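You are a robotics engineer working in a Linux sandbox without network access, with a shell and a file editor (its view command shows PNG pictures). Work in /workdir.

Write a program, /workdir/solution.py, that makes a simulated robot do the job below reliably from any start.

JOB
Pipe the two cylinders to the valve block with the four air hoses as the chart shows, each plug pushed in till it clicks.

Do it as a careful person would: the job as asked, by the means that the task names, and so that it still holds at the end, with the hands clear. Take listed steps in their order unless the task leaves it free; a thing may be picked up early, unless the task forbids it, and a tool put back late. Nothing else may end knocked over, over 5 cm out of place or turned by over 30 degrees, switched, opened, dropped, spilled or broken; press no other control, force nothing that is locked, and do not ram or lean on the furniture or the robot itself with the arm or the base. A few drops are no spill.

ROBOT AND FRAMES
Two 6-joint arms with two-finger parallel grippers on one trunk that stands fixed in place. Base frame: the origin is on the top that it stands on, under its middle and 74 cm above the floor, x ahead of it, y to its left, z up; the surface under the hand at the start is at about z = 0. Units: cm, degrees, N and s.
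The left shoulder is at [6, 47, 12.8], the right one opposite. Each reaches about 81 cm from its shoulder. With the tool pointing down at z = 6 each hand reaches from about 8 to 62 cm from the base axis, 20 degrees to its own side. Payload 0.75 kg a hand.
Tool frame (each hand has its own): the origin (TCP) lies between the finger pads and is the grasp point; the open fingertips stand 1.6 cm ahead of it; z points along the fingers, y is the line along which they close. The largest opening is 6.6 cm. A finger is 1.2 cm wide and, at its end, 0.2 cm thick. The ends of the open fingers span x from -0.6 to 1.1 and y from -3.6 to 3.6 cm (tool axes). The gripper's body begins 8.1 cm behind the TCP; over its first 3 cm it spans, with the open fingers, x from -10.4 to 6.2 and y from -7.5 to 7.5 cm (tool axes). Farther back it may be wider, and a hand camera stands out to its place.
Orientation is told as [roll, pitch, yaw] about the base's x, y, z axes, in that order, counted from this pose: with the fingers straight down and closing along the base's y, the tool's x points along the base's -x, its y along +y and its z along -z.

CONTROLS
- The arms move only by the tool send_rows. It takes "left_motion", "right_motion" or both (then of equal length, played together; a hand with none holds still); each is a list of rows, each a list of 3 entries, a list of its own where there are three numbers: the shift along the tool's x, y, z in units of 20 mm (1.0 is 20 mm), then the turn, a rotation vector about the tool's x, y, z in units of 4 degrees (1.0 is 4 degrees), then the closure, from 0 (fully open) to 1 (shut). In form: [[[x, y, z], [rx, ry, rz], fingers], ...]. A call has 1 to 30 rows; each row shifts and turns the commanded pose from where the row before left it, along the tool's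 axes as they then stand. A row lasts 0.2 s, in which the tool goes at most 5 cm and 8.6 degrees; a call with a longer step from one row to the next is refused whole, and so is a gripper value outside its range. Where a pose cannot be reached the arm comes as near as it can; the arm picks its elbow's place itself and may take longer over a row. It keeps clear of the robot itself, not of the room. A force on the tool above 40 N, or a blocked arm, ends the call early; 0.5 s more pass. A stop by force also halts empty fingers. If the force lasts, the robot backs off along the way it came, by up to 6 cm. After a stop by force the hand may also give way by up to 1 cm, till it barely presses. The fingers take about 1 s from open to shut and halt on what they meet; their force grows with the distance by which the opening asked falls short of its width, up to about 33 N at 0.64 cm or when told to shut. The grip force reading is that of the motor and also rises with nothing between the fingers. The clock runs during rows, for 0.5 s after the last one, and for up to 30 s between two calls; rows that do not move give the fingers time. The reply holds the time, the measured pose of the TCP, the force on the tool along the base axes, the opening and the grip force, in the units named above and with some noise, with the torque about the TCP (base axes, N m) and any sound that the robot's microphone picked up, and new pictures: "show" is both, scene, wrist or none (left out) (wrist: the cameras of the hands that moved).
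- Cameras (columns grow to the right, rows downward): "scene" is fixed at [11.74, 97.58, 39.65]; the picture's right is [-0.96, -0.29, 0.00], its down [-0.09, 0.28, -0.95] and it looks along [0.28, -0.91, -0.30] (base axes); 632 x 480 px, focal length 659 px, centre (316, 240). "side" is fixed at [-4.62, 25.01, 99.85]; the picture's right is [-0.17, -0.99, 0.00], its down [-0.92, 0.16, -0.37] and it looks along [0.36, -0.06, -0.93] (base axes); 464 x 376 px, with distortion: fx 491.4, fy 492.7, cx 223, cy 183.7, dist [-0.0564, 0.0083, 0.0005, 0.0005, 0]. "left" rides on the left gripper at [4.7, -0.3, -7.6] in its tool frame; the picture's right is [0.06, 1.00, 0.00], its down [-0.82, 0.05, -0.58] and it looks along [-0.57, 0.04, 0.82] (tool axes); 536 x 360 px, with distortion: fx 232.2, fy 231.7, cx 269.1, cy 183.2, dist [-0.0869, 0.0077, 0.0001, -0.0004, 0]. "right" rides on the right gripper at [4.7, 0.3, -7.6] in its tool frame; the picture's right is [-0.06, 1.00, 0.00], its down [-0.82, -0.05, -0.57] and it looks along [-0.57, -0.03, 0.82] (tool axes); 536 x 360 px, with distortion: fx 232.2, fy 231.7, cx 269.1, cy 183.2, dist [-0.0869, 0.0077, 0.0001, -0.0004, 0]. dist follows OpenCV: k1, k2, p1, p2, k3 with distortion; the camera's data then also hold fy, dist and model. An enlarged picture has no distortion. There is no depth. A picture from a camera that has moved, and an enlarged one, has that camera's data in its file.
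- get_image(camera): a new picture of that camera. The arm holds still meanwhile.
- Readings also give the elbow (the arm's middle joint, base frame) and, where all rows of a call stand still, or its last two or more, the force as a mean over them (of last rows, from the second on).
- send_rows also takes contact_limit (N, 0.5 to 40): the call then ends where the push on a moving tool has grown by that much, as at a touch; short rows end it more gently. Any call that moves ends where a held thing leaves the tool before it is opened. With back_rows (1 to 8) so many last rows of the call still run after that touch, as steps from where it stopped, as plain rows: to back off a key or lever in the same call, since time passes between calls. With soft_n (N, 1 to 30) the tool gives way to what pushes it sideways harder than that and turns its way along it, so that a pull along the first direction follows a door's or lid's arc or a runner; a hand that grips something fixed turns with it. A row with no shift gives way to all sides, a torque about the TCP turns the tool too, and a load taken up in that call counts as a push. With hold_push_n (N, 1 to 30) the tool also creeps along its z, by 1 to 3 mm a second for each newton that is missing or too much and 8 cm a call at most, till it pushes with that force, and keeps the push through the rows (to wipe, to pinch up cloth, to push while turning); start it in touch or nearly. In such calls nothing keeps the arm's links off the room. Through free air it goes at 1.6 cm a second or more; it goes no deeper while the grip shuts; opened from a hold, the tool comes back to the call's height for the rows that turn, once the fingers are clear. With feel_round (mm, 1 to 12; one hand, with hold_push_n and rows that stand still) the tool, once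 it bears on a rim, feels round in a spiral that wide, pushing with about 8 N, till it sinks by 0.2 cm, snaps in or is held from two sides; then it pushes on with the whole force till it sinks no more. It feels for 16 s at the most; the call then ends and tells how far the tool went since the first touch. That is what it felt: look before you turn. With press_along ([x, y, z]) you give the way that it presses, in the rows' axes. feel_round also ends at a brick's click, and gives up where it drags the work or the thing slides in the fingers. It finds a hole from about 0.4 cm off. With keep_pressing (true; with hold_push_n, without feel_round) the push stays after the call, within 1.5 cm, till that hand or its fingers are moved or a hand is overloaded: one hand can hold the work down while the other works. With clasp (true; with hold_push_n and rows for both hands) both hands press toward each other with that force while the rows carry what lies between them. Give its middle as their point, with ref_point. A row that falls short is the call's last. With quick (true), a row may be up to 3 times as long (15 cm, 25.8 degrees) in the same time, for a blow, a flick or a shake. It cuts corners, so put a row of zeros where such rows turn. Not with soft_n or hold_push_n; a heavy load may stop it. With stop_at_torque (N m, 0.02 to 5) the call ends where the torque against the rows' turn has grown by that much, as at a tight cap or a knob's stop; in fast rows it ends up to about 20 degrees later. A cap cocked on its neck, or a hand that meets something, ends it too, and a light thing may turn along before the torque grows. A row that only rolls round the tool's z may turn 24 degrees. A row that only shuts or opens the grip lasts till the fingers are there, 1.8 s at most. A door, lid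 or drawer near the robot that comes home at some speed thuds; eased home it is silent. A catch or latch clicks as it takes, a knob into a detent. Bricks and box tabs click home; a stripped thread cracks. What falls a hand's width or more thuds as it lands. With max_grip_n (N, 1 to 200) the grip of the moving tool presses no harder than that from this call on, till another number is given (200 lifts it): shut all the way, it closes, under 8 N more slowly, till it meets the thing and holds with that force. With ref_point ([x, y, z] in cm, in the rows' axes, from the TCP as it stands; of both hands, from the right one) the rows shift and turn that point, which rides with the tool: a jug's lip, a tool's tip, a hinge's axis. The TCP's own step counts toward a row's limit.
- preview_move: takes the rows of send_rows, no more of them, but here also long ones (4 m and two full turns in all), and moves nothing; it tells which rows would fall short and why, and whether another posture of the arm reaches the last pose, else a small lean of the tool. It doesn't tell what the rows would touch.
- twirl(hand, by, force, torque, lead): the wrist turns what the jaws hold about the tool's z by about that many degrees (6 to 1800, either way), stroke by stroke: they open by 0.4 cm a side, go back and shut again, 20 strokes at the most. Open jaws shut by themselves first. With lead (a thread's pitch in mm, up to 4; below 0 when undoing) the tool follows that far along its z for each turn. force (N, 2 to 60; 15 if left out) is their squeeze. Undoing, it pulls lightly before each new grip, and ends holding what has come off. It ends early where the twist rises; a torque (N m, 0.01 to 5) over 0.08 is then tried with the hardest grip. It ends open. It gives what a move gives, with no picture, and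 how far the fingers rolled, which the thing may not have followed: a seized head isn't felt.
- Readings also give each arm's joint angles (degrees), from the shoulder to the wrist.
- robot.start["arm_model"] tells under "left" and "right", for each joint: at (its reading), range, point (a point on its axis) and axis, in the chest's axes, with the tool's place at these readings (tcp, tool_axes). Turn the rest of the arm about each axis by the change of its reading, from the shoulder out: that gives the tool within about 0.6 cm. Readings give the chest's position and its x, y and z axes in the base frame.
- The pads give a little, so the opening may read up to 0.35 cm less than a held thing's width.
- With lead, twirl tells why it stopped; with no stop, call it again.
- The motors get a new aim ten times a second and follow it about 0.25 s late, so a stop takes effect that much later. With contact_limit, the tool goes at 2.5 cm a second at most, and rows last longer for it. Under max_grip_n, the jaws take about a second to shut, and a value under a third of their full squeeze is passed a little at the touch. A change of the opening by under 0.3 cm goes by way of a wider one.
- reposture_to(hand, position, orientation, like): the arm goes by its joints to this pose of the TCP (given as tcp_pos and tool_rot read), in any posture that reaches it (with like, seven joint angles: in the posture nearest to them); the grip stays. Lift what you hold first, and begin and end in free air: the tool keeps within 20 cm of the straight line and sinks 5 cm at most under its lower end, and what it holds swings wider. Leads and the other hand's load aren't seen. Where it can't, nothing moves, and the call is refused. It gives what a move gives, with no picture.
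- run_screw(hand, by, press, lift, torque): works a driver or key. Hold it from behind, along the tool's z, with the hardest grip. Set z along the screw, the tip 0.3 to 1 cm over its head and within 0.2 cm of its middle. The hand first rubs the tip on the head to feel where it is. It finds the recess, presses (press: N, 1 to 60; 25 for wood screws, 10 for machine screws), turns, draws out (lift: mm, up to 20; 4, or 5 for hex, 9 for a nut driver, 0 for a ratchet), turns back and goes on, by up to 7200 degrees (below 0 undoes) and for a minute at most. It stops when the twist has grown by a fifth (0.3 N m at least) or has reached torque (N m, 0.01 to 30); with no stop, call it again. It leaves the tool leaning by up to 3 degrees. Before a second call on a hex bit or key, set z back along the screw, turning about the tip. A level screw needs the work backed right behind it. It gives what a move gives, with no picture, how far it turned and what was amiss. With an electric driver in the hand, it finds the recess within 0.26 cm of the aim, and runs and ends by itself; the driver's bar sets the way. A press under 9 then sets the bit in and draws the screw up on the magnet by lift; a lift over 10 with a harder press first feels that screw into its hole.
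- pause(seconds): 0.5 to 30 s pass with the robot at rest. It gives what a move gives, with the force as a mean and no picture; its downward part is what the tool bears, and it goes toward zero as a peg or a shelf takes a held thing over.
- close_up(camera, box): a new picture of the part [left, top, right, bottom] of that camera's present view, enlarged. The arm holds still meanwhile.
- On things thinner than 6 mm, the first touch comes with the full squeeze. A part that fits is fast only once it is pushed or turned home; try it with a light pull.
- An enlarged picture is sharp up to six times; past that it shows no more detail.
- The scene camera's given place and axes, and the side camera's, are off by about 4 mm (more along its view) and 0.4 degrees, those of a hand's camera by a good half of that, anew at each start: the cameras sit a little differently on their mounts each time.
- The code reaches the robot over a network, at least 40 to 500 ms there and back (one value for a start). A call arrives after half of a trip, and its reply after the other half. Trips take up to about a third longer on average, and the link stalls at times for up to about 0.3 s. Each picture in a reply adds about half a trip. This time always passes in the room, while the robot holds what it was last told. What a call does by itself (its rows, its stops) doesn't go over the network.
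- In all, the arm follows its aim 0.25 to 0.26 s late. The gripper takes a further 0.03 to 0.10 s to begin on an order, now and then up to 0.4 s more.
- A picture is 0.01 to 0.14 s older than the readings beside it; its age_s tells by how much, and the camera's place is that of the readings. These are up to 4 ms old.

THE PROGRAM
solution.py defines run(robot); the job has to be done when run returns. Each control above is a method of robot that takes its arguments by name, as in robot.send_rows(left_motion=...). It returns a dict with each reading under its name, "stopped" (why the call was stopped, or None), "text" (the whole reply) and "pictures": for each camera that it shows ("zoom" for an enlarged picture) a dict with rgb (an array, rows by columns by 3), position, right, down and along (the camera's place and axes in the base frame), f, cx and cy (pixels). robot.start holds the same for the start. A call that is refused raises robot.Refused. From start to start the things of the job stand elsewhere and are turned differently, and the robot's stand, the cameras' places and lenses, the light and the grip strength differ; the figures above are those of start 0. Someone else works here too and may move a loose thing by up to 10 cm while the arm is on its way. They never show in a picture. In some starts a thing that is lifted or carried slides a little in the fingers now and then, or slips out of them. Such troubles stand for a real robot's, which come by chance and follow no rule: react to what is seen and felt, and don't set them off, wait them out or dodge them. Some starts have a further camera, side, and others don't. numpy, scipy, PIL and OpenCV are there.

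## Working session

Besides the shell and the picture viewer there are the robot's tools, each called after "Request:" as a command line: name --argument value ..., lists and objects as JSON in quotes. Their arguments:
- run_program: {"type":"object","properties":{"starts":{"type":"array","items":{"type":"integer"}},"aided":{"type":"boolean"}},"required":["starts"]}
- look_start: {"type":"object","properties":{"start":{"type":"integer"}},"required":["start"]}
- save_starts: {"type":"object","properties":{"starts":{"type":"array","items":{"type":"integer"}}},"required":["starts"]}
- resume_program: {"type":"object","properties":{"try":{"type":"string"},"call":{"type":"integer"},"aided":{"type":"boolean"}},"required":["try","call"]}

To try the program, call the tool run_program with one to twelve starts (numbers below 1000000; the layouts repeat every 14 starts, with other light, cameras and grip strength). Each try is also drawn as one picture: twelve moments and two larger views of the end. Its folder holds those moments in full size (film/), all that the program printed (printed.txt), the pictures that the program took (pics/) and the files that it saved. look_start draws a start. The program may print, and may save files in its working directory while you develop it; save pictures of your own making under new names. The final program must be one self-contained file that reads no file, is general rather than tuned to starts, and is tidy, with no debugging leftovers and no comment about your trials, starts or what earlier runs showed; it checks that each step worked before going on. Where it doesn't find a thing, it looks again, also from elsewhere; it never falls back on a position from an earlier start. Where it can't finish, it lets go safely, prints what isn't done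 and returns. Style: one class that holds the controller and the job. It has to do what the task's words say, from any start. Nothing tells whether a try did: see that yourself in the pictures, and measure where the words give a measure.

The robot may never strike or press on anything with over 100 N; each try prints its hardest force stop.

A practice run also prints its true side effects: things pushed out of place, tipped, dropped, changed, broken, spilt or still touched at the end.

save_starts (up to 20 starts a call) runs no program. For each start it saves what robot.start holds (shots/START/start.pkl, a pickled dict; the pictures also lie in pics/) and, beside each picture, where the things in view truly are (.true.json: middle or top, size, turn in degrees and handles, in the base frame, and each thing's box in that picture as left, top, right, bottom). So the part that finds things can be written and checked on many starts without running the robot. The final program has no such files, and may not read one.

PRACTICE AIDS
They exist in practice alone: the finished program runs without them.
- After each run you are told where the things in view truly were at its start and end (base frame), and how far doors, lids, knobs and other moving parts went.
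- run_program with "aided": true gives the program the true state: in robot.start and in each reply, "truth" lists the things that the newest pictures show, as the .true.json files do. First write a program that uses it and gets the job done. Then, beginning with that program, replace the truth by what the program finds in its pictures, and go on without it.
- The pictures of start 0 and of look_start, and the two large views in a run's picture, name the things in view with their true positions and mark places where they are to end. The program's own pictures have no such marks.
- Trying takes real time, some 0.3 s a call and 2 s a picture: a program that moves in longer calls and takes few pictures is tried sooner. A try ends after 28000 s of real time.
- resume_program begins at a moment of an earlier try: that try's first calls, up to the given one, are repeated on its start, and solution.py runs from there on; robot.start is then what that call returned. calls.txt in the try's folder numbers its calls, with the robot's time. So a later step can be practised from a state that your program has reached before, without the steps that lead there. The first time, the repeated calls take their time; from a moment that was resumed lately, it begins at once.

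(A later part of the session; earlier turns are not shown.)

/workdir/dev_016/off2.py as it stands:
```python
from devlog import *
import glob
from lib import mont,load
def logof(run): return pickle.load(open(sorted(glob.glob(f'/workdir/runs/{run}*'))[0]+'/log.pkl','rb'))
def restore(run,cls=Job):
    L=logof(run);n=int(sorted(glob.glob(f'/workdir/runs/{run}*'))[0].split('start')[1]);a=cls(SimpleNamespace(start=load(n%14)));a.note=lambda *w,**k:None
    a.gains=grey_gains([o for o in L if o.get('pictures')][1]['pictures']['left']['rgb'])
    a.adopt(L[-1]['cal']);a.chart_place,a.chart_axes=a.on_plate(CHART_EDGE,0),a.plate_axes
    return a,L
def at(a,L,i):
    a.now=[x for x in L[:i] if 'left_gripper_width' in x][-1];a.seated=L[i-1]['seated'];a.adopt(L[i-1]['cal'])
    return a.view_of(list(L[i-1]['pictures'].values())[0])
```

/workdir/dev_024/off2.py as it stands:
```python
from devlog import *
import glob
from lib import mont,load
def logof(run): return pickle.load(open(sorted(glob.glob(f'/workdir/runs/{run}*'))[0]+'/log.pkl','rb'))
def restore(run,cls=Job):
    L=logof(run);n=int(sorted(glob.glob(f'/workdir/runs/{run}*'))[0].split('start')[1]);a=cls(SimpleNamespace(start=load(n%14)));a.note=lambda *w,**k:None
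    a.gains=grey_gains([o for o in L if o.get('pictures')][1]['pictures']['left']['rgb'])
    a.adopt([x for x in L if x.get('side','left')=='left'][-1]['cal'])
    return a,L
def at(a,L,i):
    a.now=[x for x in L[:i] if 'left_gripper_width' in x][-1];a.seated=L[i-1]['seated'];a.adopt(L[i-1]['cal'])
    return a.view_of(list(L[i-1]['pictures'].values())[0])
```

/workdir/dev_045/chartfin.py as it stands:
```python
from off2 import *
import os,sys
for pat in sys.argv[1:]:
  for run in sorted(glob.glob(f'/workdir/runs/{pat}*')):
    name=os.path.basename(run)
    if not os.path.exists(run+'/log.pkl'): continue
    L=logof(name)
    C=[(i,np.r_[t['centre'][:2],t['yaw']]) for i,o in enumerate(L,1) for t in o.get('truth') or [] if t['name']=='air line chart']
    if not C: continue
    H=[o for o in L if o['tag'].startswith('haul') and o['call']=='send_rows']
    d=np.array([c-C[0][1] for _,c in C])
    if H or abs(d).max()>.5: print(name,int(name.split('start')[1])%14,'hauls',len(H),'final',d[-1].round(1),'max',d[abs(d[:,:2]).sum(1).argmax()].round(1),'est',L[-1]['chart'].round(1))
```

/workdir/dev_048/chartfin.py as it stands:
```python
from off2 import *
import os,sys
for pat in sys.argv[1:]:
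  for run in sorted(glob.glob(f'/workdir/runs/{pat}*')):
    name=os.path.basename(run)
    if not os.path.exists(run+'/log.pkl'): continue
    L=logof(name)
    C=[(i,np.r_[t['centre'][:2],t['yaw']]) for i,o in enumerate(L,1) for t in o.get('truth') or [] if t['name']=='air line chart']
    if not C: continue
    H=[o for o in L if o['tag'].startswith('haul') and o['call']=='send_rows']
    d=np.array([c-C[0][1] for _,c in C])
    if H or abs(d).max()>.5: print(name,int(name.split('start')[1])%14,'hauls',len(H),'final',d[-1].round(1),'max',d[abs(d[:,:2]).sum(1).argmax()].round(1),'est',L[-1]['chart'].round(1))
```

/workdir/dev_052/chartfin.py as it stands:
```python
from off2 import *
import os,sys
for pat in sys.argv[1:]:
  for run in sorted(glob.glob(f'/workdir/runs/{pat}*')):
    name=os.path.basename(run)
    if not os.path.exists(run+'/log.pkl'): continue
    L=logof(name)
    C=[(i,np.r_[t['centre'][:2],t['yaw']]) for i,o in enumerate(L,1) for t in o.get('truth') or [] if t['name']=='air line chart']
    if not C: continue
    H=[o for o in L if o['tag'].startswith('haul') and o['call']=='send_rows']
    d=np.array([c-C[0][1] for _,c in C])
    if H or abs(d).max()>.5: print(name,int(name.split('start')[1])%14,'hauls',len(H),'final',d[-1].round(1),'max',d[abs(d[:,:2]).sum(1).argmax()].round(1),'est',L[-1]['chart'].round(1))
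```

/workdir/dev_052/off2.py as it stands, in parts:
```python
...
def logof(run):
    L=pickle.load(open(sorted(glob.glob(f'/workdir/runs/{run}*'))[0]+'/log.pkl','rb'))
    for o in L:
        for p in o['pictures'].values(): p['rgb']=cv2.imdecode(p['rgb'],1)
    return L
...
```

View /workdir/v/p131.png

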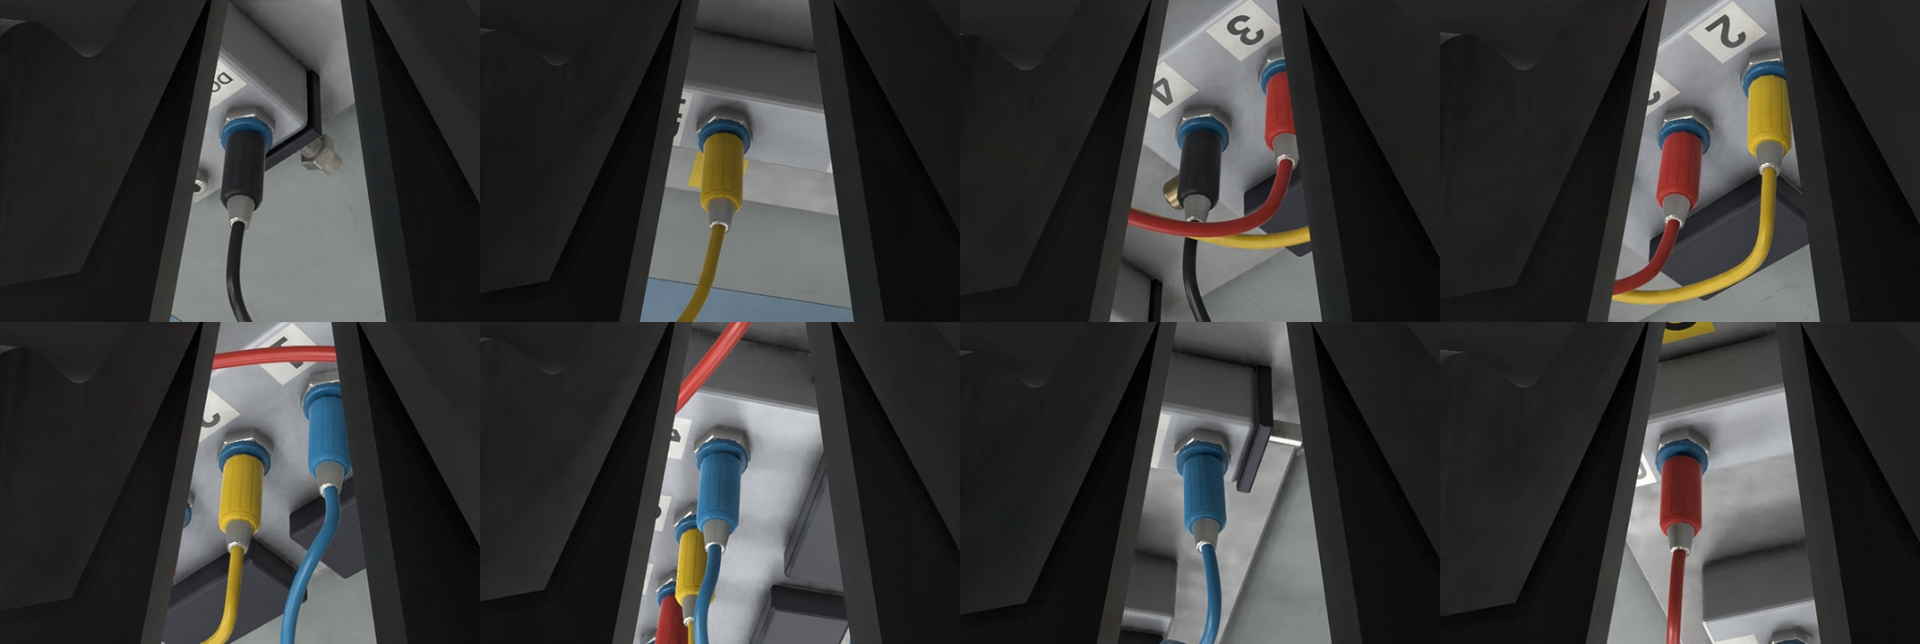

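View /workdir/v/ovl.png

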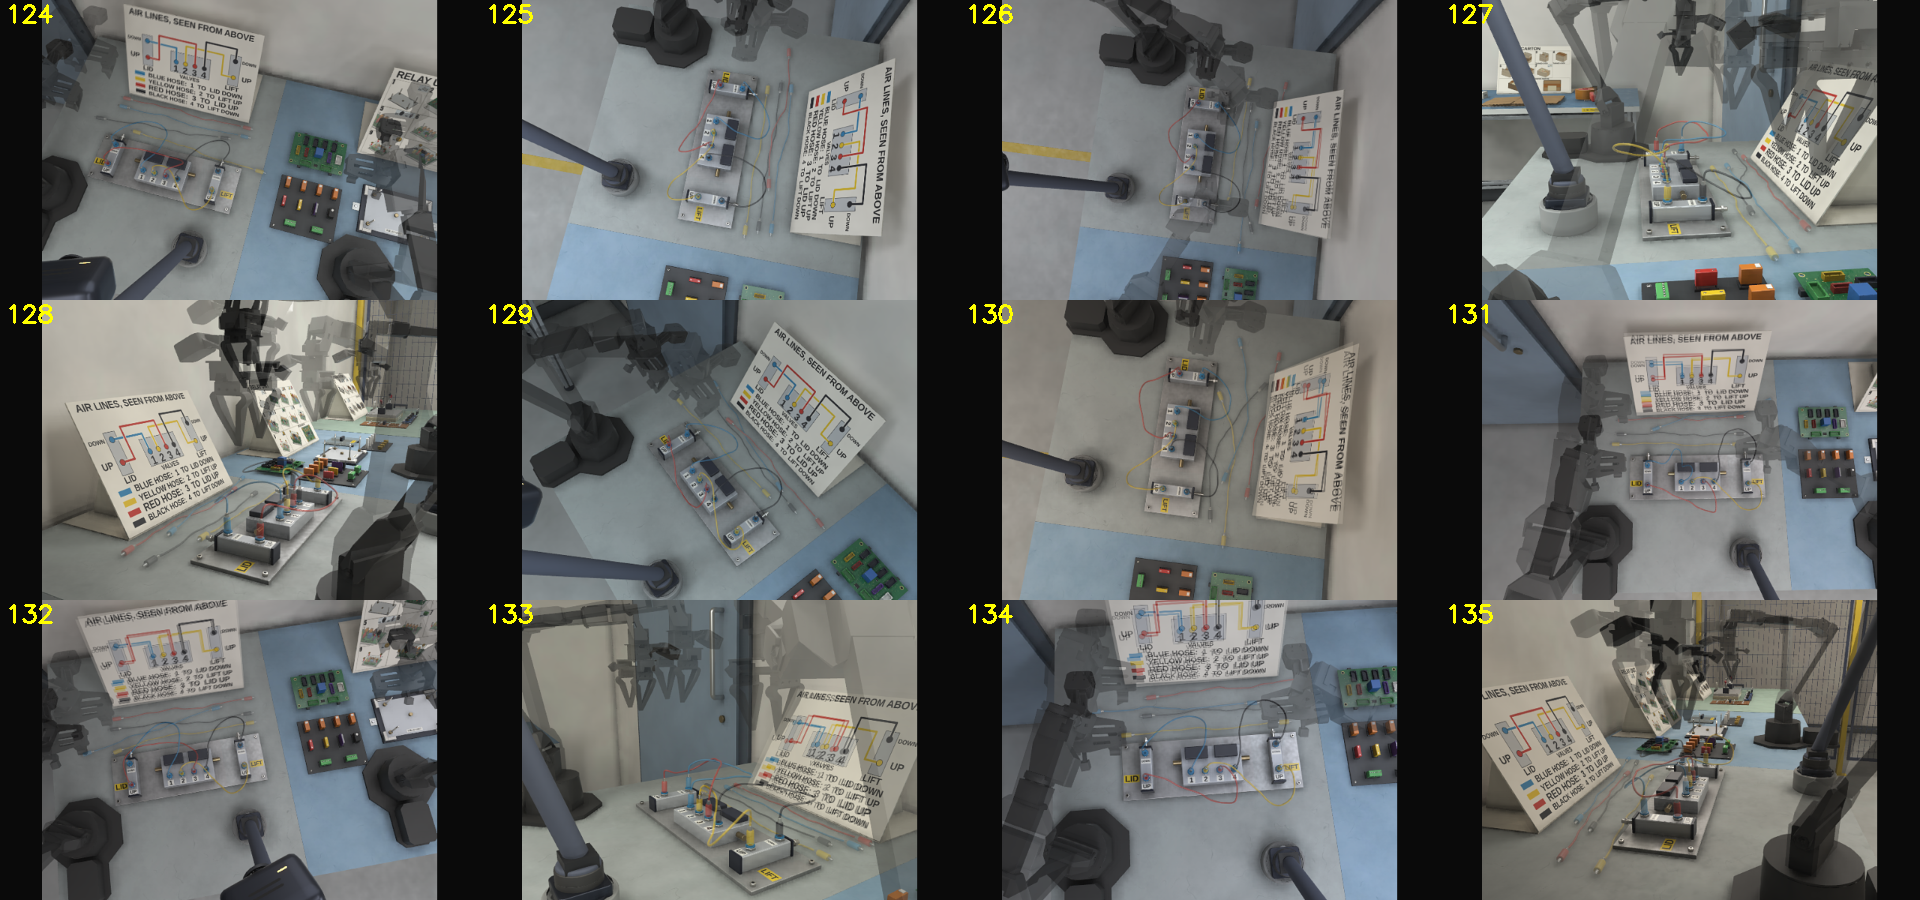

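```bash
cd /workdir; python - <<'E'
import cv2,numpy as np
r='runs/054_start127/'
T=[cv2.resize(cv2.imread(r+k),(560,380)) for k in ('pics/215_zoom.png','pics/224_zoom.png','pics/229_zoom.png','film/08_277s.png','pics/240_left.png','pics/242_left.png')]
cv2.imwrite('v/p127.png',np.vstack([np.hstack(T[:3]),np.hstack(T[3:])]))
E
awk '$2>205 && $2<246' runs/054_start127/calls.txt | tr '\n' ';'; cat dev/p3_arm.py
```

```text
151 205.8 s send_rows;152 206.0 s close_up;153 207.2 s send_rows;154 208.0 s send_rows;155 208.9 s send_rows;156 210.0 s send_rows;157 210.9 s send_rows;158 212.0 s send_rows;159 213.4 s send_rows;160 213.7 s close_up;161 219.1 s send_rows;162 219.3 s close_up;163 221.2 s send_rows;164 221.4 s close_up;165 222.7 s send_rows;166 222.9 s close_up;167 224.2 s send_rows;168 225.1 s send_rows;169 226.2 s send_rows;170 227.1 s send_rows;171 228.2 s send_rows;172 229.1 s send_rows;173 230.0 s send_rows;174 230.9 s send_rows;175 245.8 s send_rows;from p2_see import *


class Arm:
    """Drives one arm. The left arm's instance does the job, and calls on the right arm's for a second hand.
    Poses are true ones: the readings corrected by the calibration."""

    def __init__(self, robot, side='left', other=None):
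        self.robot, self.side, self.shoulder = robot, side, SHOULDERS[side]
        self.sign = np.sign(self.shoulder[1])
        self.other = other or type(self)(robot, 'right', self)
        self.troubles = RuntimeError, robot.Refused
        self.now = robot.start
        self.closure = 0.0
        self.lag = np.zeros(6)
        self.body = np.vstack([lattice(*box) for box in HAND_BOXES])
        picture = robot.start['pictures'][self.side]
        self.gains = grey_gains(picture['rgb'])
        place, axes = self.reading()
        camera_place, camera_axes = camera_pose(picture)
        self.told_mount = axes.T @ (camera_place - place), axes.T @ camera_axes
        self.sightings = []
        self.fingertips = None
        self.adopt(np.r_[np.zeros(11), 23, 15, 0])
        self.chart = np.array([CHART_EDGE, 0, 0])
        self.pinch_height = np.inf
        self.wanted, self.seated = {}, {}
        self.expect_hold()
        self.tried = []
        self.clicks = self.pops = 0

    def note(self, *words):
        pass

    def report(self, trouble):
        self.note('TROUBLE', trouble)
        print(f"At {self.now['time']:.0f} s: {trouble}")

    # Kinematics

    def forward(self, q):
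        base = spin(2, -q[0])
        elbow = self.shoulder + (base @ spin(1, q[1] + ELBOW_OFFSET))[:, 2] * UPPER_ARM
        fore = base @ spin(1, q[1] + q[2] - 90)
        axes = fore @ spin(0, -q[3]) @ spin(1, q[4]) @ spin(0, -q[5]) @ FLANGE
        return elbow + fore[:, 0] * FOREARM + axes[:, 2] * HAND, axes

    def inverse(self, place, axes):
        """Joint angles for a pose, with the wrist bent forward."""
        wrist = place - axes[:, 2] * HAND - self.shoulder
        far = np.clip(np.linalg.norm(wrist), 1, UPPER_ARM + FOREARM - 1e-3)
        swing = heading_of(wrist)
        rise = 90 - angle_between(wrist, UP)
        upper = np.degrees(np.arccos((UPPER_ARM ** 2 + far ** 2 - FOREARM ** 2) / (2 * UPPER_ARM * far)))
        lower = np.degrees(np.arccos((FOREARM ** 2 + far ** 2 - UPPER_ARM ** 2) / (2 * FOREARM * far)))
        lift = 90 - rise - upper - ELBOW_OFFSET
        m = (spin(2, swing) @ spin(1, lower - rise)).T @ axes @ FLANGE.T
        return np.array([-swing, lift, lower - rise + 90 - lift, -np.degrees(np.arctan2(m[1, 0], -m[2, 0])),
                         np.degrees(np.arccos(np.clip(m[0, 0], -1, 1))), -np.degrees(np.arctan2(m[0, 1], m[0, 2]))])

    def carry_wrist(self, q, place, point=np.zeros(3)):
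        """The first three joints that bring a point of the tool to place while the wrist's joints stay as in q."""
        def where(angles):
            tcp, axes = self.forward(angles)
            return tcp + axes @ point

        q = q.copy()
        for _ in range(12):
            here = where(q)
            miss = place - here
            if miss @ miss < 1e-5:
                break
            slope = np.array([(where(q + d) - here) * 10 for d in np.eye(6)[:3] / 10]).T
            q[:3] += np.clip(np.linalg.solve(slope.T @ slope + 1e-4 * np.eye(3), slope.T @ miss), -10, 10)
        return q

    # Moving

    def call(self, name, **arguments):
        reply = getattr(self.robot, name)(**arguments)
        if self.side + '_tcp_pos' in reply:
            before = self.other.joints()
            self.now = self.other.now = reply
            self.other.lag = self.other.lag + before - self.other.joints()
        for line in reply['text'].splitlines():
            if line.startswith('heard'):
                self.clicks += 'snap' in line
                self.pops += 'pop' in line
        return reply

    def reading(self):
        axes = Rotation.from_euler('xyz', self.now[self.side + '_tool_rot'], degrees=True).as_matrix()
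        return np.array(self.now[self.side + '_tcp_pos']), axes @ FINGERS_DOWN

    def joints(self):
        return self.inverse(*self.reading()) + self.offsets

    def pose(self):
        return self.forward(self.joints())

    def force(self):
        return np.array(self.now[self.side + '_ft_force'])

    def opening(self):
        return self.now[self.side + '_gripper_width']

    def posture(self, place, axes):
        """The joint angles for a pose, or None where it is not within easy reach."""
        q = self.inverse(place, axes)
        read = q - self.offsets
        wrist = place - axes[:, 2] * HAND - self.shoulder
        easy = ((read > JOINT_LOW + 4).all() and (read < JOINT_HIGH - 3).all() and read[2] > 24 and read[4] > 18
                and np.hypot(*wrist[:2]) > 12)
        return q if easy else None

    def send(self, poses, **options):
        place, axes = self.reading()
        rows = []
        for goal in poses:
            for next_place, next_axes in poses_between((place, axes), goal, 4.8, 24 if options.get('quick') else 8.4):
                rows.append([(axes.T @ (next_place - place) / 2).tolist(),
                             (turn_between(axes, next_axes) / 4).tolist(), self.closure])
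                place, axes = next_place, next_axes
        for first in range(0, len(rows), 30):
            reply = self.call('send_rows', **{self.side + '_motion': rows[first:first + 30]}, **options)
            if reply['stopped']:
                self.lag = self.other.lag = np.zeros(6)
                raise RuntimeError(reply['stopped'])
        return reply

    def follow(self, postures, **options):
        """Runs through postures. A joint that turns back is first led across the play of its friction.
        The lag is how far each joint's command lies ahead of the joint."""
        last = self.joints()
        play = before = np.clip(self.lag, -JOINT_PLAY, JOINT_PLAY)
        aims = []
        for q in postures:
            play = np.where(abs(q - last) > 0.03, np.sign(q - last) * JOINT_PLAY, play)
            aims.append(self.forward(q - self.offsets + play - before))
            last = q
        reply = self.send(aims, **options)
        self.lag = self.lag + play - before + last - self.joints() if len(aims) == 1 else play
        return reply

    def lead(self, lag):
        """Sets how far each joint's command lies ahead of the joint."""
        q = self.joints()
        lag = np.minimum(lag, JOINT_HIGH - 0.3 + self.offsets - q)
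        self.send([self.forward(q - self.offsets + lag - self.lag)])
        self.lag = q + lag - self.joints()

    def bend(self, q, point, push):
        """By how much each of the soft joints gives when a point of the tool bears down with a force."""
        heights = [(place + axes @ point)[2] for place, axes in map(self.forward, [q, *(q + np.eye(6) / 10)])]
        return push * (heights[0] - np.array(heights[1:])) / np.radians(10) / JOINT_STIFFNESS

    def relax(self):
        self.lead(np.zeros(6))

    def line(self, place, axes=None, step=3.0, **options):
        start = self.pose()
        end = place, start[1] if axes is None else axes
        postures = [self.inverse(*pose) for pose in poses_between(start, end, step)]
        if min(q[4] for q in postures) < 10:
            raise RuntimeError('the wrist would come too straight on the way')
        return self.follow(postures, **options)

    def shift(self, by, **options):
        return self.line(self.pose()[0] + by, **options)

    def grip(self, opening):
        self.closure = 1 - opening / FULL_OPENING
        return self.follow([self.joints()])

    def where(self, point):
        place, axes = self.pose()
        return place + axes @ point

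    def nudge(self, point, by):
        """A small move of a point of the tool. The wrist, whose joints stick and slip, is left as it is."""
        q = self.joints()
        change = self.carry_wrist(q, self.where(point) + by, point) - q
        return self.follow([q + change * (abs(change) > JOINT_SLIGHT)])

    def dip(self, point):
        """How a point of the tool moves, and the shoulder turns, for 1 cm that the shoulder alone lowers it."""
        change = np.eye(6)[1] / 10
        place, axes = self.forward(self.joints() + change)
        way = place + axes @ point - self.where(point)
        return way / -way[2], change / -way[2]

    def creep(self, point, target, height, within=0.06, tries=6):
        """Brings a point of the tool to a height from which the shoulder alone lowers it on to the target."""
        for _ in range(tries):
            way = self.dip(point)[0]
            miss = target - way * height - self.where(point)
            if np.linalg.norm(miss + way * miss[2]) < within and abs(miss[2]) < 0.1 + within:
                break
            self.nudge(point, miss * min(1, 1.5 / np.linalg.norm(miss)))

    def leg(self, start, end, arches):
        """Postures between two others: the wrist's joints turn evenly, the TCP runs straight or in an arch."""
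        first, last = self.forward(start)[0], self.forward(end)[0]
        best = None
        for arch in arches:
            postures = [self.carry_wrist(start + (end - start) * t,
                                         first + (last - first) * t + UP * arch * min(1, 4 * t, 4 - 4 * t))
                        for t in np.linspace(0, 1, 21)[1:]]
            free = min(min(self.room(*self.forward(q), 3)) for q in postures[1:-2])
            if not ((postures - self.offsets > JOINT_LOW) & (postures - self.offsets < JOINT_HIGH)).all():
                free -= 10
            if best is None or free > best[0] + 0.3:
                best = free, postures
            if free > 2:
                break
        if best[0] < 2: self.note('leg', round(best[0], 1), end.round())
        return best[1]

    def travel(self, *goals, arches=(0, 4, 8, 14), step=3.0):
        path = [self.joints()]
        for goal in goals:
            end = self.posture(*goal)
            if end is None:
                raise RuntimeError('a pose on the way is out of reach')
            path += self.leg(path[-1], end, arches)
        postures, last = [], self.forward(path[0])
        for a, b in zip(path, path[1:]):
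            for t in np.arange(1, 13) / 12:
                q = a + (b - a) * t
                pose = self.forward(q)
                if np.linalg.norm(pose[0] - last[0]) > step or np.linalg.norm(turn_between(last[1], pose[1])) > 6:
                    postures.append(q)
                    last = pose
        return self.follow(postures + [path[-1]])

    # Room to move

    def on_plate(self, x, y, z=0.0):
        return self.origin + self.plate_axes @ [x, y, z]

    def plate_spot(self, points):
        return (points - self.origin) @ self.plate_axes

    def over_plate(self, x, y, z, yaw, tilt, roll=0):
        return self.on_plate(x, y, z), self.plate_axes @ tool_axes(yaw, tilt, roll)

    def reachable(self, spots):
        return (self.over_plate(*spot) for spot in spots if self.posture(*self.over_plate(*spot)) is not None)

    def port(self, name):
        return self.on_plate(*PORTS[name], PORT_TOP)

    def board(self):
        """The middle of the chart's lower edge, and its axes: backward, to the left and up the board."""
        return self.on_plate(*self.chart[:2]), self.plate_axes @ spin(2, self.chart[2]) @ spin(1, CHART_LEAN)

    def clearance(self, points, graze=0.0):
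        """Each point's distance from the fittings, the wall, the robot itself, and the chart, which may be grazed."""
        local = self.plate_spot(points)
        boxes = np.vstack([FITTINGS] + [[x - 0.7, x + 0.7, y - 0.7, y + 0.7, PORT_TOP, 9]
                                        for x, y in (PORTS[name] for name in self.seated)])
        out = np.maximum(boxes[:, 0::2] - local[:, None], local[:, None] - boxes[:, 1::2])
        fittings = (np.linalg.norm(np.maximum(out, 0), axis=2) + np.minimum(out.max(2), 0)).min(1)
        place, axes = self.board()
        board = (points - place) @ axes
        chart = np.maximum.reduce([-board[:, 0], abs(board[:, 1]) - CHART_HALF_WIDTH, board[:, 2] - CHART_LENGTH])
        post = np.hypot(points[:, 0], points[:, 1]) - 6
        base = np.hypot(*(points - self.shoulder)[:, :2].T) - np.where(points[:, 2] < 10, 11, 7)
        return np.minimum.reduce([fittings, chart + graze, WALL - local[:, 0], post, base])

    def room(self, place, axes, opening):
        body = place + self.body @ axes.T
        fingers = place + finger_points(opening).reshape(-1, 3) @ axes.T
        return min(self.clearance(body).min(), body[:, 2].min()), self.clearance(fingers, 0.5).min()

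    # Looking and calibrating

    def look(self, at=None, times=1.0):
        """A view of the hand's camera, enlarged round a place where one is given."""
        if at is None:
            picture = self.call('get_image', camera=self.side)['pictures'][self.side]
        else:
            whole = self.placed(self.view_of(self.robot.start['pictures'][self.side]), self.joints() - self.offsets)
            size = np.array(whole.rgb.shape[1::-1])
            half = size / times / 2
            middle = np.clip(project(whole, at), half, size - half)
            box = [int(edge) for edge in (*(middle - half), *(middle + half))]
            picture = self.call('close_up', camera=self.side, box=box)['pictures']['zoom']
        return self.view_of(picture)

    def view_of(self, picture):
        place, axes = camera_pose(picture)
        axes = axes @ self.told_mount[1].T
        view = SimpleNamespace(rgb=picture['rgb'] * self.gains, bend=picture.get('dist', (0, 0)),
                               focal=np.array([picture['f'], picture.get('fy', picture['f'])]),
                               middle=np.array([picture['cx'], picture['cy']]))
        return self.placed(view, self.inverse(place - axes @ self.told_mount[0], axes))

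    def placed(self, view, read):
        place, axes = self.forward(read + self.offsets)
        return SimpleNamespace(**{**vars(view), 'read': read, 'tool': (place, axes),
                                  'place': place + axes @ self.mount[0], 'axes': axes @ self.mount[1]})

    def in_hand(self, view):
        return SimpleNamespace(**{**vars(view), 'place': self.mount[0], 'axes': self.mount[1]})

    def adopt(self, x):
        """Takes a calibration: five joint offsets, the camera's shift and turn, the plate's place and yaw."""
        self.calibration = x
        self.offsets = np.r_[0, x[:5]]
        self.mount = self.told_mount[0] + x[5:8], turn(x[8:11]) @ self.told_mount[1]
        self.origin, self.plate_axes = np.r_[x[11:13], 0], spin(2, x[13])

    def calibrate(self):
        """Fits the calibration to all sightings and returns their typical miss in pixels."""
        spread = np.r_[0.7, 0.7, 4, 4, 4, [0.25] * 3, [0.3] * 3, 1e3, 1e3, 1e3]

        def misses(x):
            self.adopt(x)
            parts = [project(self.placed(view, view.read), np.array([self.port(name) for name in names])) - pixels
                     for view, names, pixels in self.sightings]
            if self.fingertips is not None:
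                parts.append((project(self.in_hand(self.sightings[0][0]), FINGERTIPS) - self.fingertips) / 2)
            return np.concatenate(parts).ravel()

        fit = least_squares(lambda x: np.r_[misses(x) / 0.4, x / spread], self.calibration, loss='soft_l1', f_scale=2)
        return np.percentile(abs(misses(fit.x)), 75)

    def sight_ports(self, view):
        """Names the rings in a view and calibrates with them."""
        first = not self.sightings
        pixels = find_rings(view)
        seen = on_plane(view, pixels, UP * PORT_TOP)
        most_turn, most_shift = (60, 30) if first else (15, 6)
        pairs = match_pattern(seen, np.array([self.port(name) for name in PORTS]), most_turn, most_shift, 0.5)
        if len(pairs) < (6 if first else 5):
            return False
        self.sightings.append((view, [list(PORTS)[k] for k, _ in pairs], pixels[[n for _, n in pairs]]))
        self.calibrate()
        self.note('ports', len(pairs), self.calibration)
        return True

    def find_plate(self, poses):
        """Looks for the ports from these poses, then calibrates the arm on them from further ones."""
        self.closure, self.sightings, self.fingertips = 0.0, [], None
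        self.adopt(np.r_[np.zeros(11), self.calibration[11:]])
        for pose in poses:
            self.travel(pose)
            view = self.look()
            gains = grey_gains(view.rgb)
            self.gains, view.rgb = self.gains * gains, view.rgb * gains
            if self.sight_ports(view):
                break
        else:
            raise RuntimeError('the plate was not found')
        brightest = view.rgb.max(-1)
        for pose in self.reachable(CALIBRATION_POSES[self.side]):
            self.travel(pose, step=3.5)
            view = self.look()
            self.sight_ports(view)
            brightest = np.maximum(brightest, view.rgb.max(-1))
        self.fingertips = find_fingertips(brightest, project(self.in_hand(view), FINGERTIPS))
        miss = self.calibrate()
        self.note('calibrated', len(self.sightings), round(miss, 2), self.calibration)
        if len(self.sightings) < 3 or miss > 1.5:
            self.sightings = []
            raise RuntimeError(f'the {self.side} arm could not be calibrated on the ports')
```

View /workdir/v/p127.png

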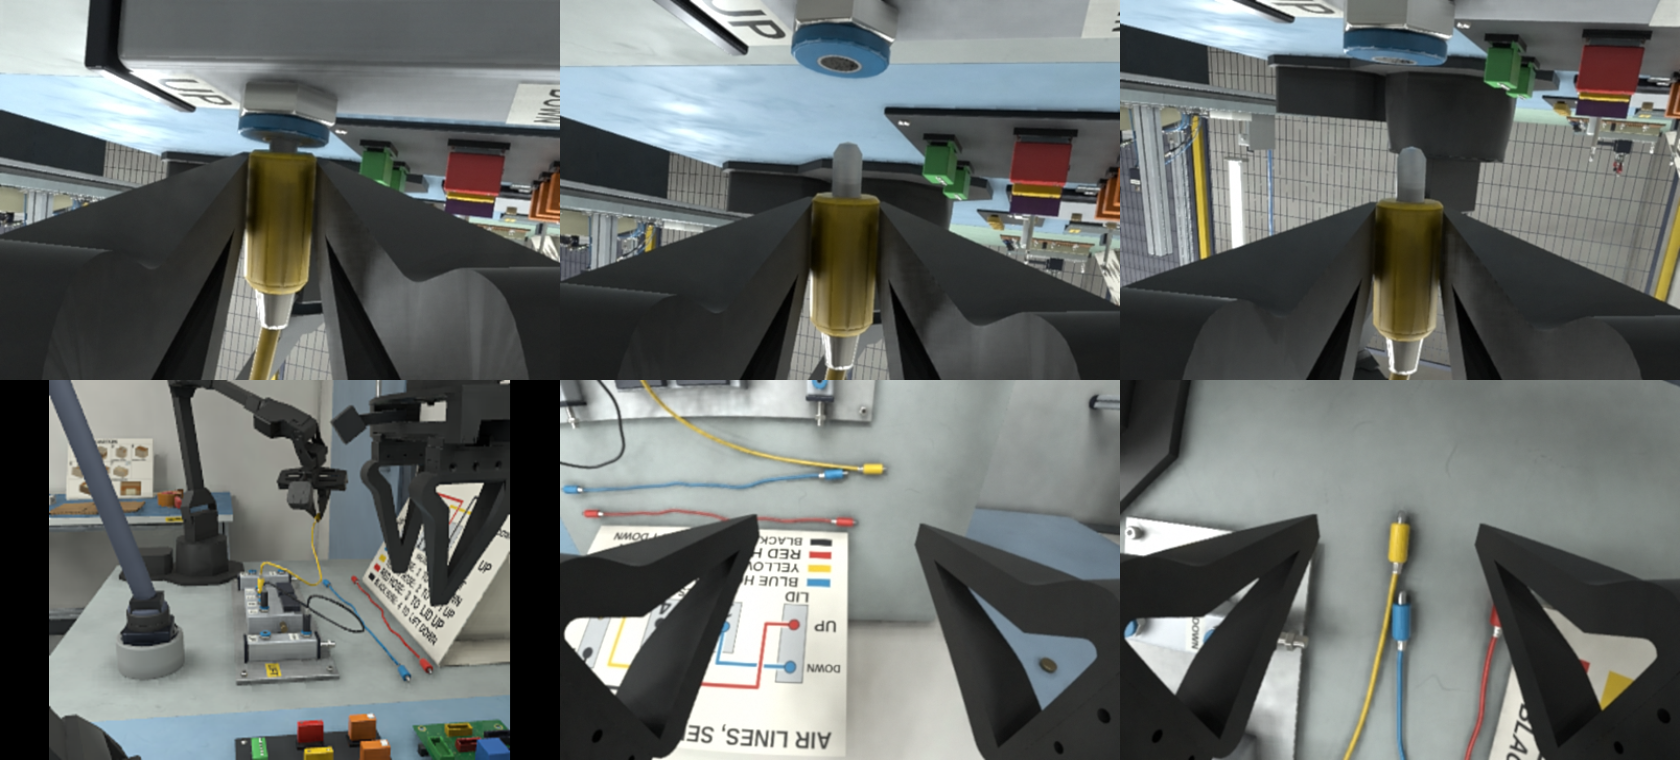

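```bash
cd /workdir/dev; python chartfin.py 049 04[0-3]| cut -c1-140; head -30 ../runs/054_start127/calls.txt; cat devlog.py
```

```text
049_start108 10 hauls 41 final [ 1.3  0.  -1. ] max [-2.3  3.8  5. ] est [26.4  0.3 -0.8]
049_start38 10 hauls 39 final [ 1.6  0.  -1. ] max [-2.3  3.7  5. ] est [26.6  0.1 -0.8]
049_start56 0 hauls 58 final [-0.3 -0.2 -2. ] max [-3.4  2.8  5. ] est [24.7 -0.1 -1.7]
049_start60 4 hauls 28 final [-0.2  0.3  0. ] max [-2.5  2.4  5. ] est [24.8  0.2  0.4]
049_start63 7 hauls 0 final [ 0.6 -0.9 -1. ] max [ 0.6 -0.9 -1. ] est [25.2 -1.3  0.1]
049_start65 9 hauls 0 final [ 0.7 -0.7 -1. ] max [ 0.7 -0.7 -1. ] est [25.3  0.1 -0.5]
049_start66 10 hauls 34 final [-0.1  8.9  0. ] max [-5. 16.  6.] est [18.   0.6  2.2]
049_start67 11 hauls 42 final [-1.2  0.4 -2. ] max [-3.2  2.1  4. ] est [23.9  0.6 -1.4]
049_start75 5 hauls 10 final [0.  0.1 2. ] max [0.5 0.1 0. ] est [25.2 -0.3  2.5]
049_start94 10 hauls 41 final [ 1.5  0.1 -2. ] max [-2.4  4.   5. ] est [26.5  0.4 -1.7]
1 3.5 s send_rows
2 5.3 s send_rows
3 5.5 s get_image
4 7.8 s send_rows
5 8.1 s get_image
6 10.2 s send_rows
7 10.3 s get_image
8 12.9 s send_rows
9 13.2 s get_image
10 16.1 s send_rows
11 16.3 s get_image
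12 19.8 s send_rows
13 20.0 s get_image
14 21.6 s send_rows
15 21.9 s get_image
16 24.6 s send_rows
17 24.8 s close_up
18 26.6 s send_rows
19 26.8 s close_up
20 30.4 s send_rows
21 30.6 s get_image
22 33.5 s send_rows
23 33.8 s get_image
24 37.6 s send_rows
25 37.8 s get_image
26 39.3 s send_rows
27 39.5 s get_image
28 43.9 s send_rows
29 44.1 s get_image
30 44.6 s close_up
import sys,pickle,inspect,os
from p4_job import *
np.set_printoptions(precision=2,suppress=True,linewidth=170,legacy='1.25')
SKIP={'call','send','follow','line','shift','grip','nudge','travel','look','<lambda>','<genexpr>','<listcomp>'}
def overlay(v,fits,txt):
    im=np.clip((np.maximum(v.rgb,0)/255)**.7*255,0,255).astype(np.uint8).copy()
    for f in fits:
        for h in f.hulls: cv2.polylines(im,[(h*16).astype(np.int32)],True,(0,255,0),1,cv2.LINE_AA,4)
    cv2.putText(im,txt,(3,15),0,.5,(255,0,255),2);return im
def pack(o):
    o=dict(o);o['pictures']={k:dict(p,rgb=cv2.imencode('.jpg',p['rgb'],[cv2.IMWRITE_JPEG_QUALITY,98,cv2.IMWRITE_JPEG_SAMPLING_FACTOR,cv2.IMWRITE_JPEG_SAMPLING_FACTOR_444])[1]) for k,p in (o.get('pictures') or {}).items()};return o
class Logged:
    MAXT=10;MAXC=800
    log=[];fits=[]
    def note(s,*w,view=None,fits=()):
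        print('    >',*w)
        if w[0]=='TROUBLE':
            s.ntr=getattr(s,'ntr',0)+1
            if s.ntr>=s.MAXT: raise KeyboardInterrupt
        if view is not None: s.fits.append((len(s.log),w[0],cv2.imencode('.jpg',overlay(view,fits,f'{len(s.log)} {w[0]}')[...,::-1])[1]))
    def call(s,name,**k):
        st=[];f=sys._getframe(1)
        while f:
            if f.f_code.co_name not in SKIP and '/dev/' in f.f_code.co_filename: st.append(f.f_code.co_name)
            f=f.f_back
        if len(s.log)>s.MAXC: raise KeyboardInterrupt
        o=super().call(name,**k);o=dict(o);o['tag']='<'.join(st[:2]);o['call']=name;o['args']=k;o['cal']=s.calibration;o['seated']=dict(s.seated);o['chart']=s.chart;o['side']=s.side;s.log.append(o)
        ex=[l[:70] for l in o['text'].split('\n') if l.startswith(('heard','the left tool went'))]
        if 'left_tcp_pos' in o and name!='get_image':
            p,R=s.pose();print(len(s.log),o['tag'],o['time'],((p-s.origin)@s.plate_axes),'F',o[s.side+'_ft_force'],'w',o[s.side+'_gripper_width'],'R'*(s.side=='right'),(o['stopped'] or '')[:90],ex or '')
        else:
            T=o.get('truth') or [];P=s.where(HELD_CENTRE);tr=[t for t in T if t['name'].endswith('plug') and 'hose' in t['name']]
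            ch=[(t['centre'],t['yaw']) for t in T if t['name']=='air line chart' and (abs(t['yaw']+90)>.5 or abs(t['centre'][1]-15)>.3)]
            row=min((18.3,23.3,28.3),key=lambda r:abs(r-s.origin[0]));P=(P-s.origin)@s.plate_axes
            tr=sorted(((t['name'].split()[0],(np.array(t['centre'])-[row,15,0]).round(1),t['tilt']) for t in tr),key=lambda t:np.linalg.norm(t[1]-P))[:1]
            print(len(s.log),'PIC',o['tag'],*tr,ch or '',ex or '')
        return o
    def go(s):
        s.log.clear();s.fits.clear();out=sys.stdout;sys.stdout=open('trace.txt','w',buffering=1)
        try: s.run()
        except KeyboardInterrupt: print('ABORT')
        finally: sys.stdout=out;print(''.join([l[:150] for l in open('trace.txt') if any(w in l for w in('TROUBLE','DONE','ABORT','Not done'))][-6:]));pickle.dump([pack(o) for o in s.log],open('log.pkl','wb'));pickle.dump(s.fits,open('fits.pkl','wb'))
class X(Logged,Job): pass
```

```bash
cd /workdir/dev; cat off2.py; cat ../runs/054_start127/pics/229_zoom.json; echo; python - <<'E'
from off2 import *
for name in ('049_start63','049_start65'):
    L=logof(name); last=None
    for i,o in enumerate(L,1):
        for t in o.get('truth') or []:
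            if t['name']=='air line chart':
                c=np.r_[t['centre'][:2],t['yaw']]
                if last is not None and abs(c-last[1]).max()>.15: print(name,last[0],i,last[1],c,[x['tag'] for x in L[last[0]:i]])
                last=i,c
E
```

```text
from devlog import *
import glob
from lib import mont,load
def logof(run):
    L=pickle.load(open(sorted(glob.glob(f'/workdir/runs/{run}*'))[0]+'/log.pkl','rb'))
    for o in L:
        for p in o['pictures'].values(): p['rgb']=cv2.imdecode(p['rgb'],1)
    return L
def restore(run,cls=Job):
    L=logof(run);n=int(sorted(glob.glob(f'/workdir/runs/{run}*'))[0].split('start')[1]);a=cls(SimpleNamespace(start=load(n%14),Refused=ValueError));a.note=lambda *w,**k:None
    a.gains=grey_gains([o for o in L if o.get('pictures')][1]['pictures']['left']['rgb'])
    a.adopt([x for x in L if x.get('side','left')=='left'][-1]['cal'])
    return a,L
def at(a,L,i):
    a.now=[x for x in L[:i] if 'left_gripper_width' in x][-1];a.seated=L[i-1]['seated'];a.adopt(L[i-1]['cal'])
    return a.view_of(list(L[i-1]['pictures'].values())[0])
{"position": [22.02, 7.46, 5.69], "right": [0.9558, -0.2838, -0.0762], "down": [0.1748, 0.3407, 0.9237], "along": [-0.2362, -0.8963, 0.3754], "f": 477.3, "cx": 280.4, "cy": 300.4, "age_s": 0.043}
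049_start63 149 150 [ 63.5  13.8 -90. ] [ 63.7  13.7 -90. ] ['take<connect']
049_start63 151 152 [ 63.7  13.7 -90. ] [ 63.8  13.5 -91. ] ['creep<set_down']
049_start63 153 154 [ 63.9  13.5 -91. ] [ 64.  13. -91.] ['set_down<take']
049_start65 260 261 [ 63.3  14.9 -90. ] [ 63.6  14.6 -91. ] ['creep<set_down']
049_start65 263 264 [ 63.6  14.6 -91. ] [ 63.8  14.4 -91. ] ['set_down<take']
```

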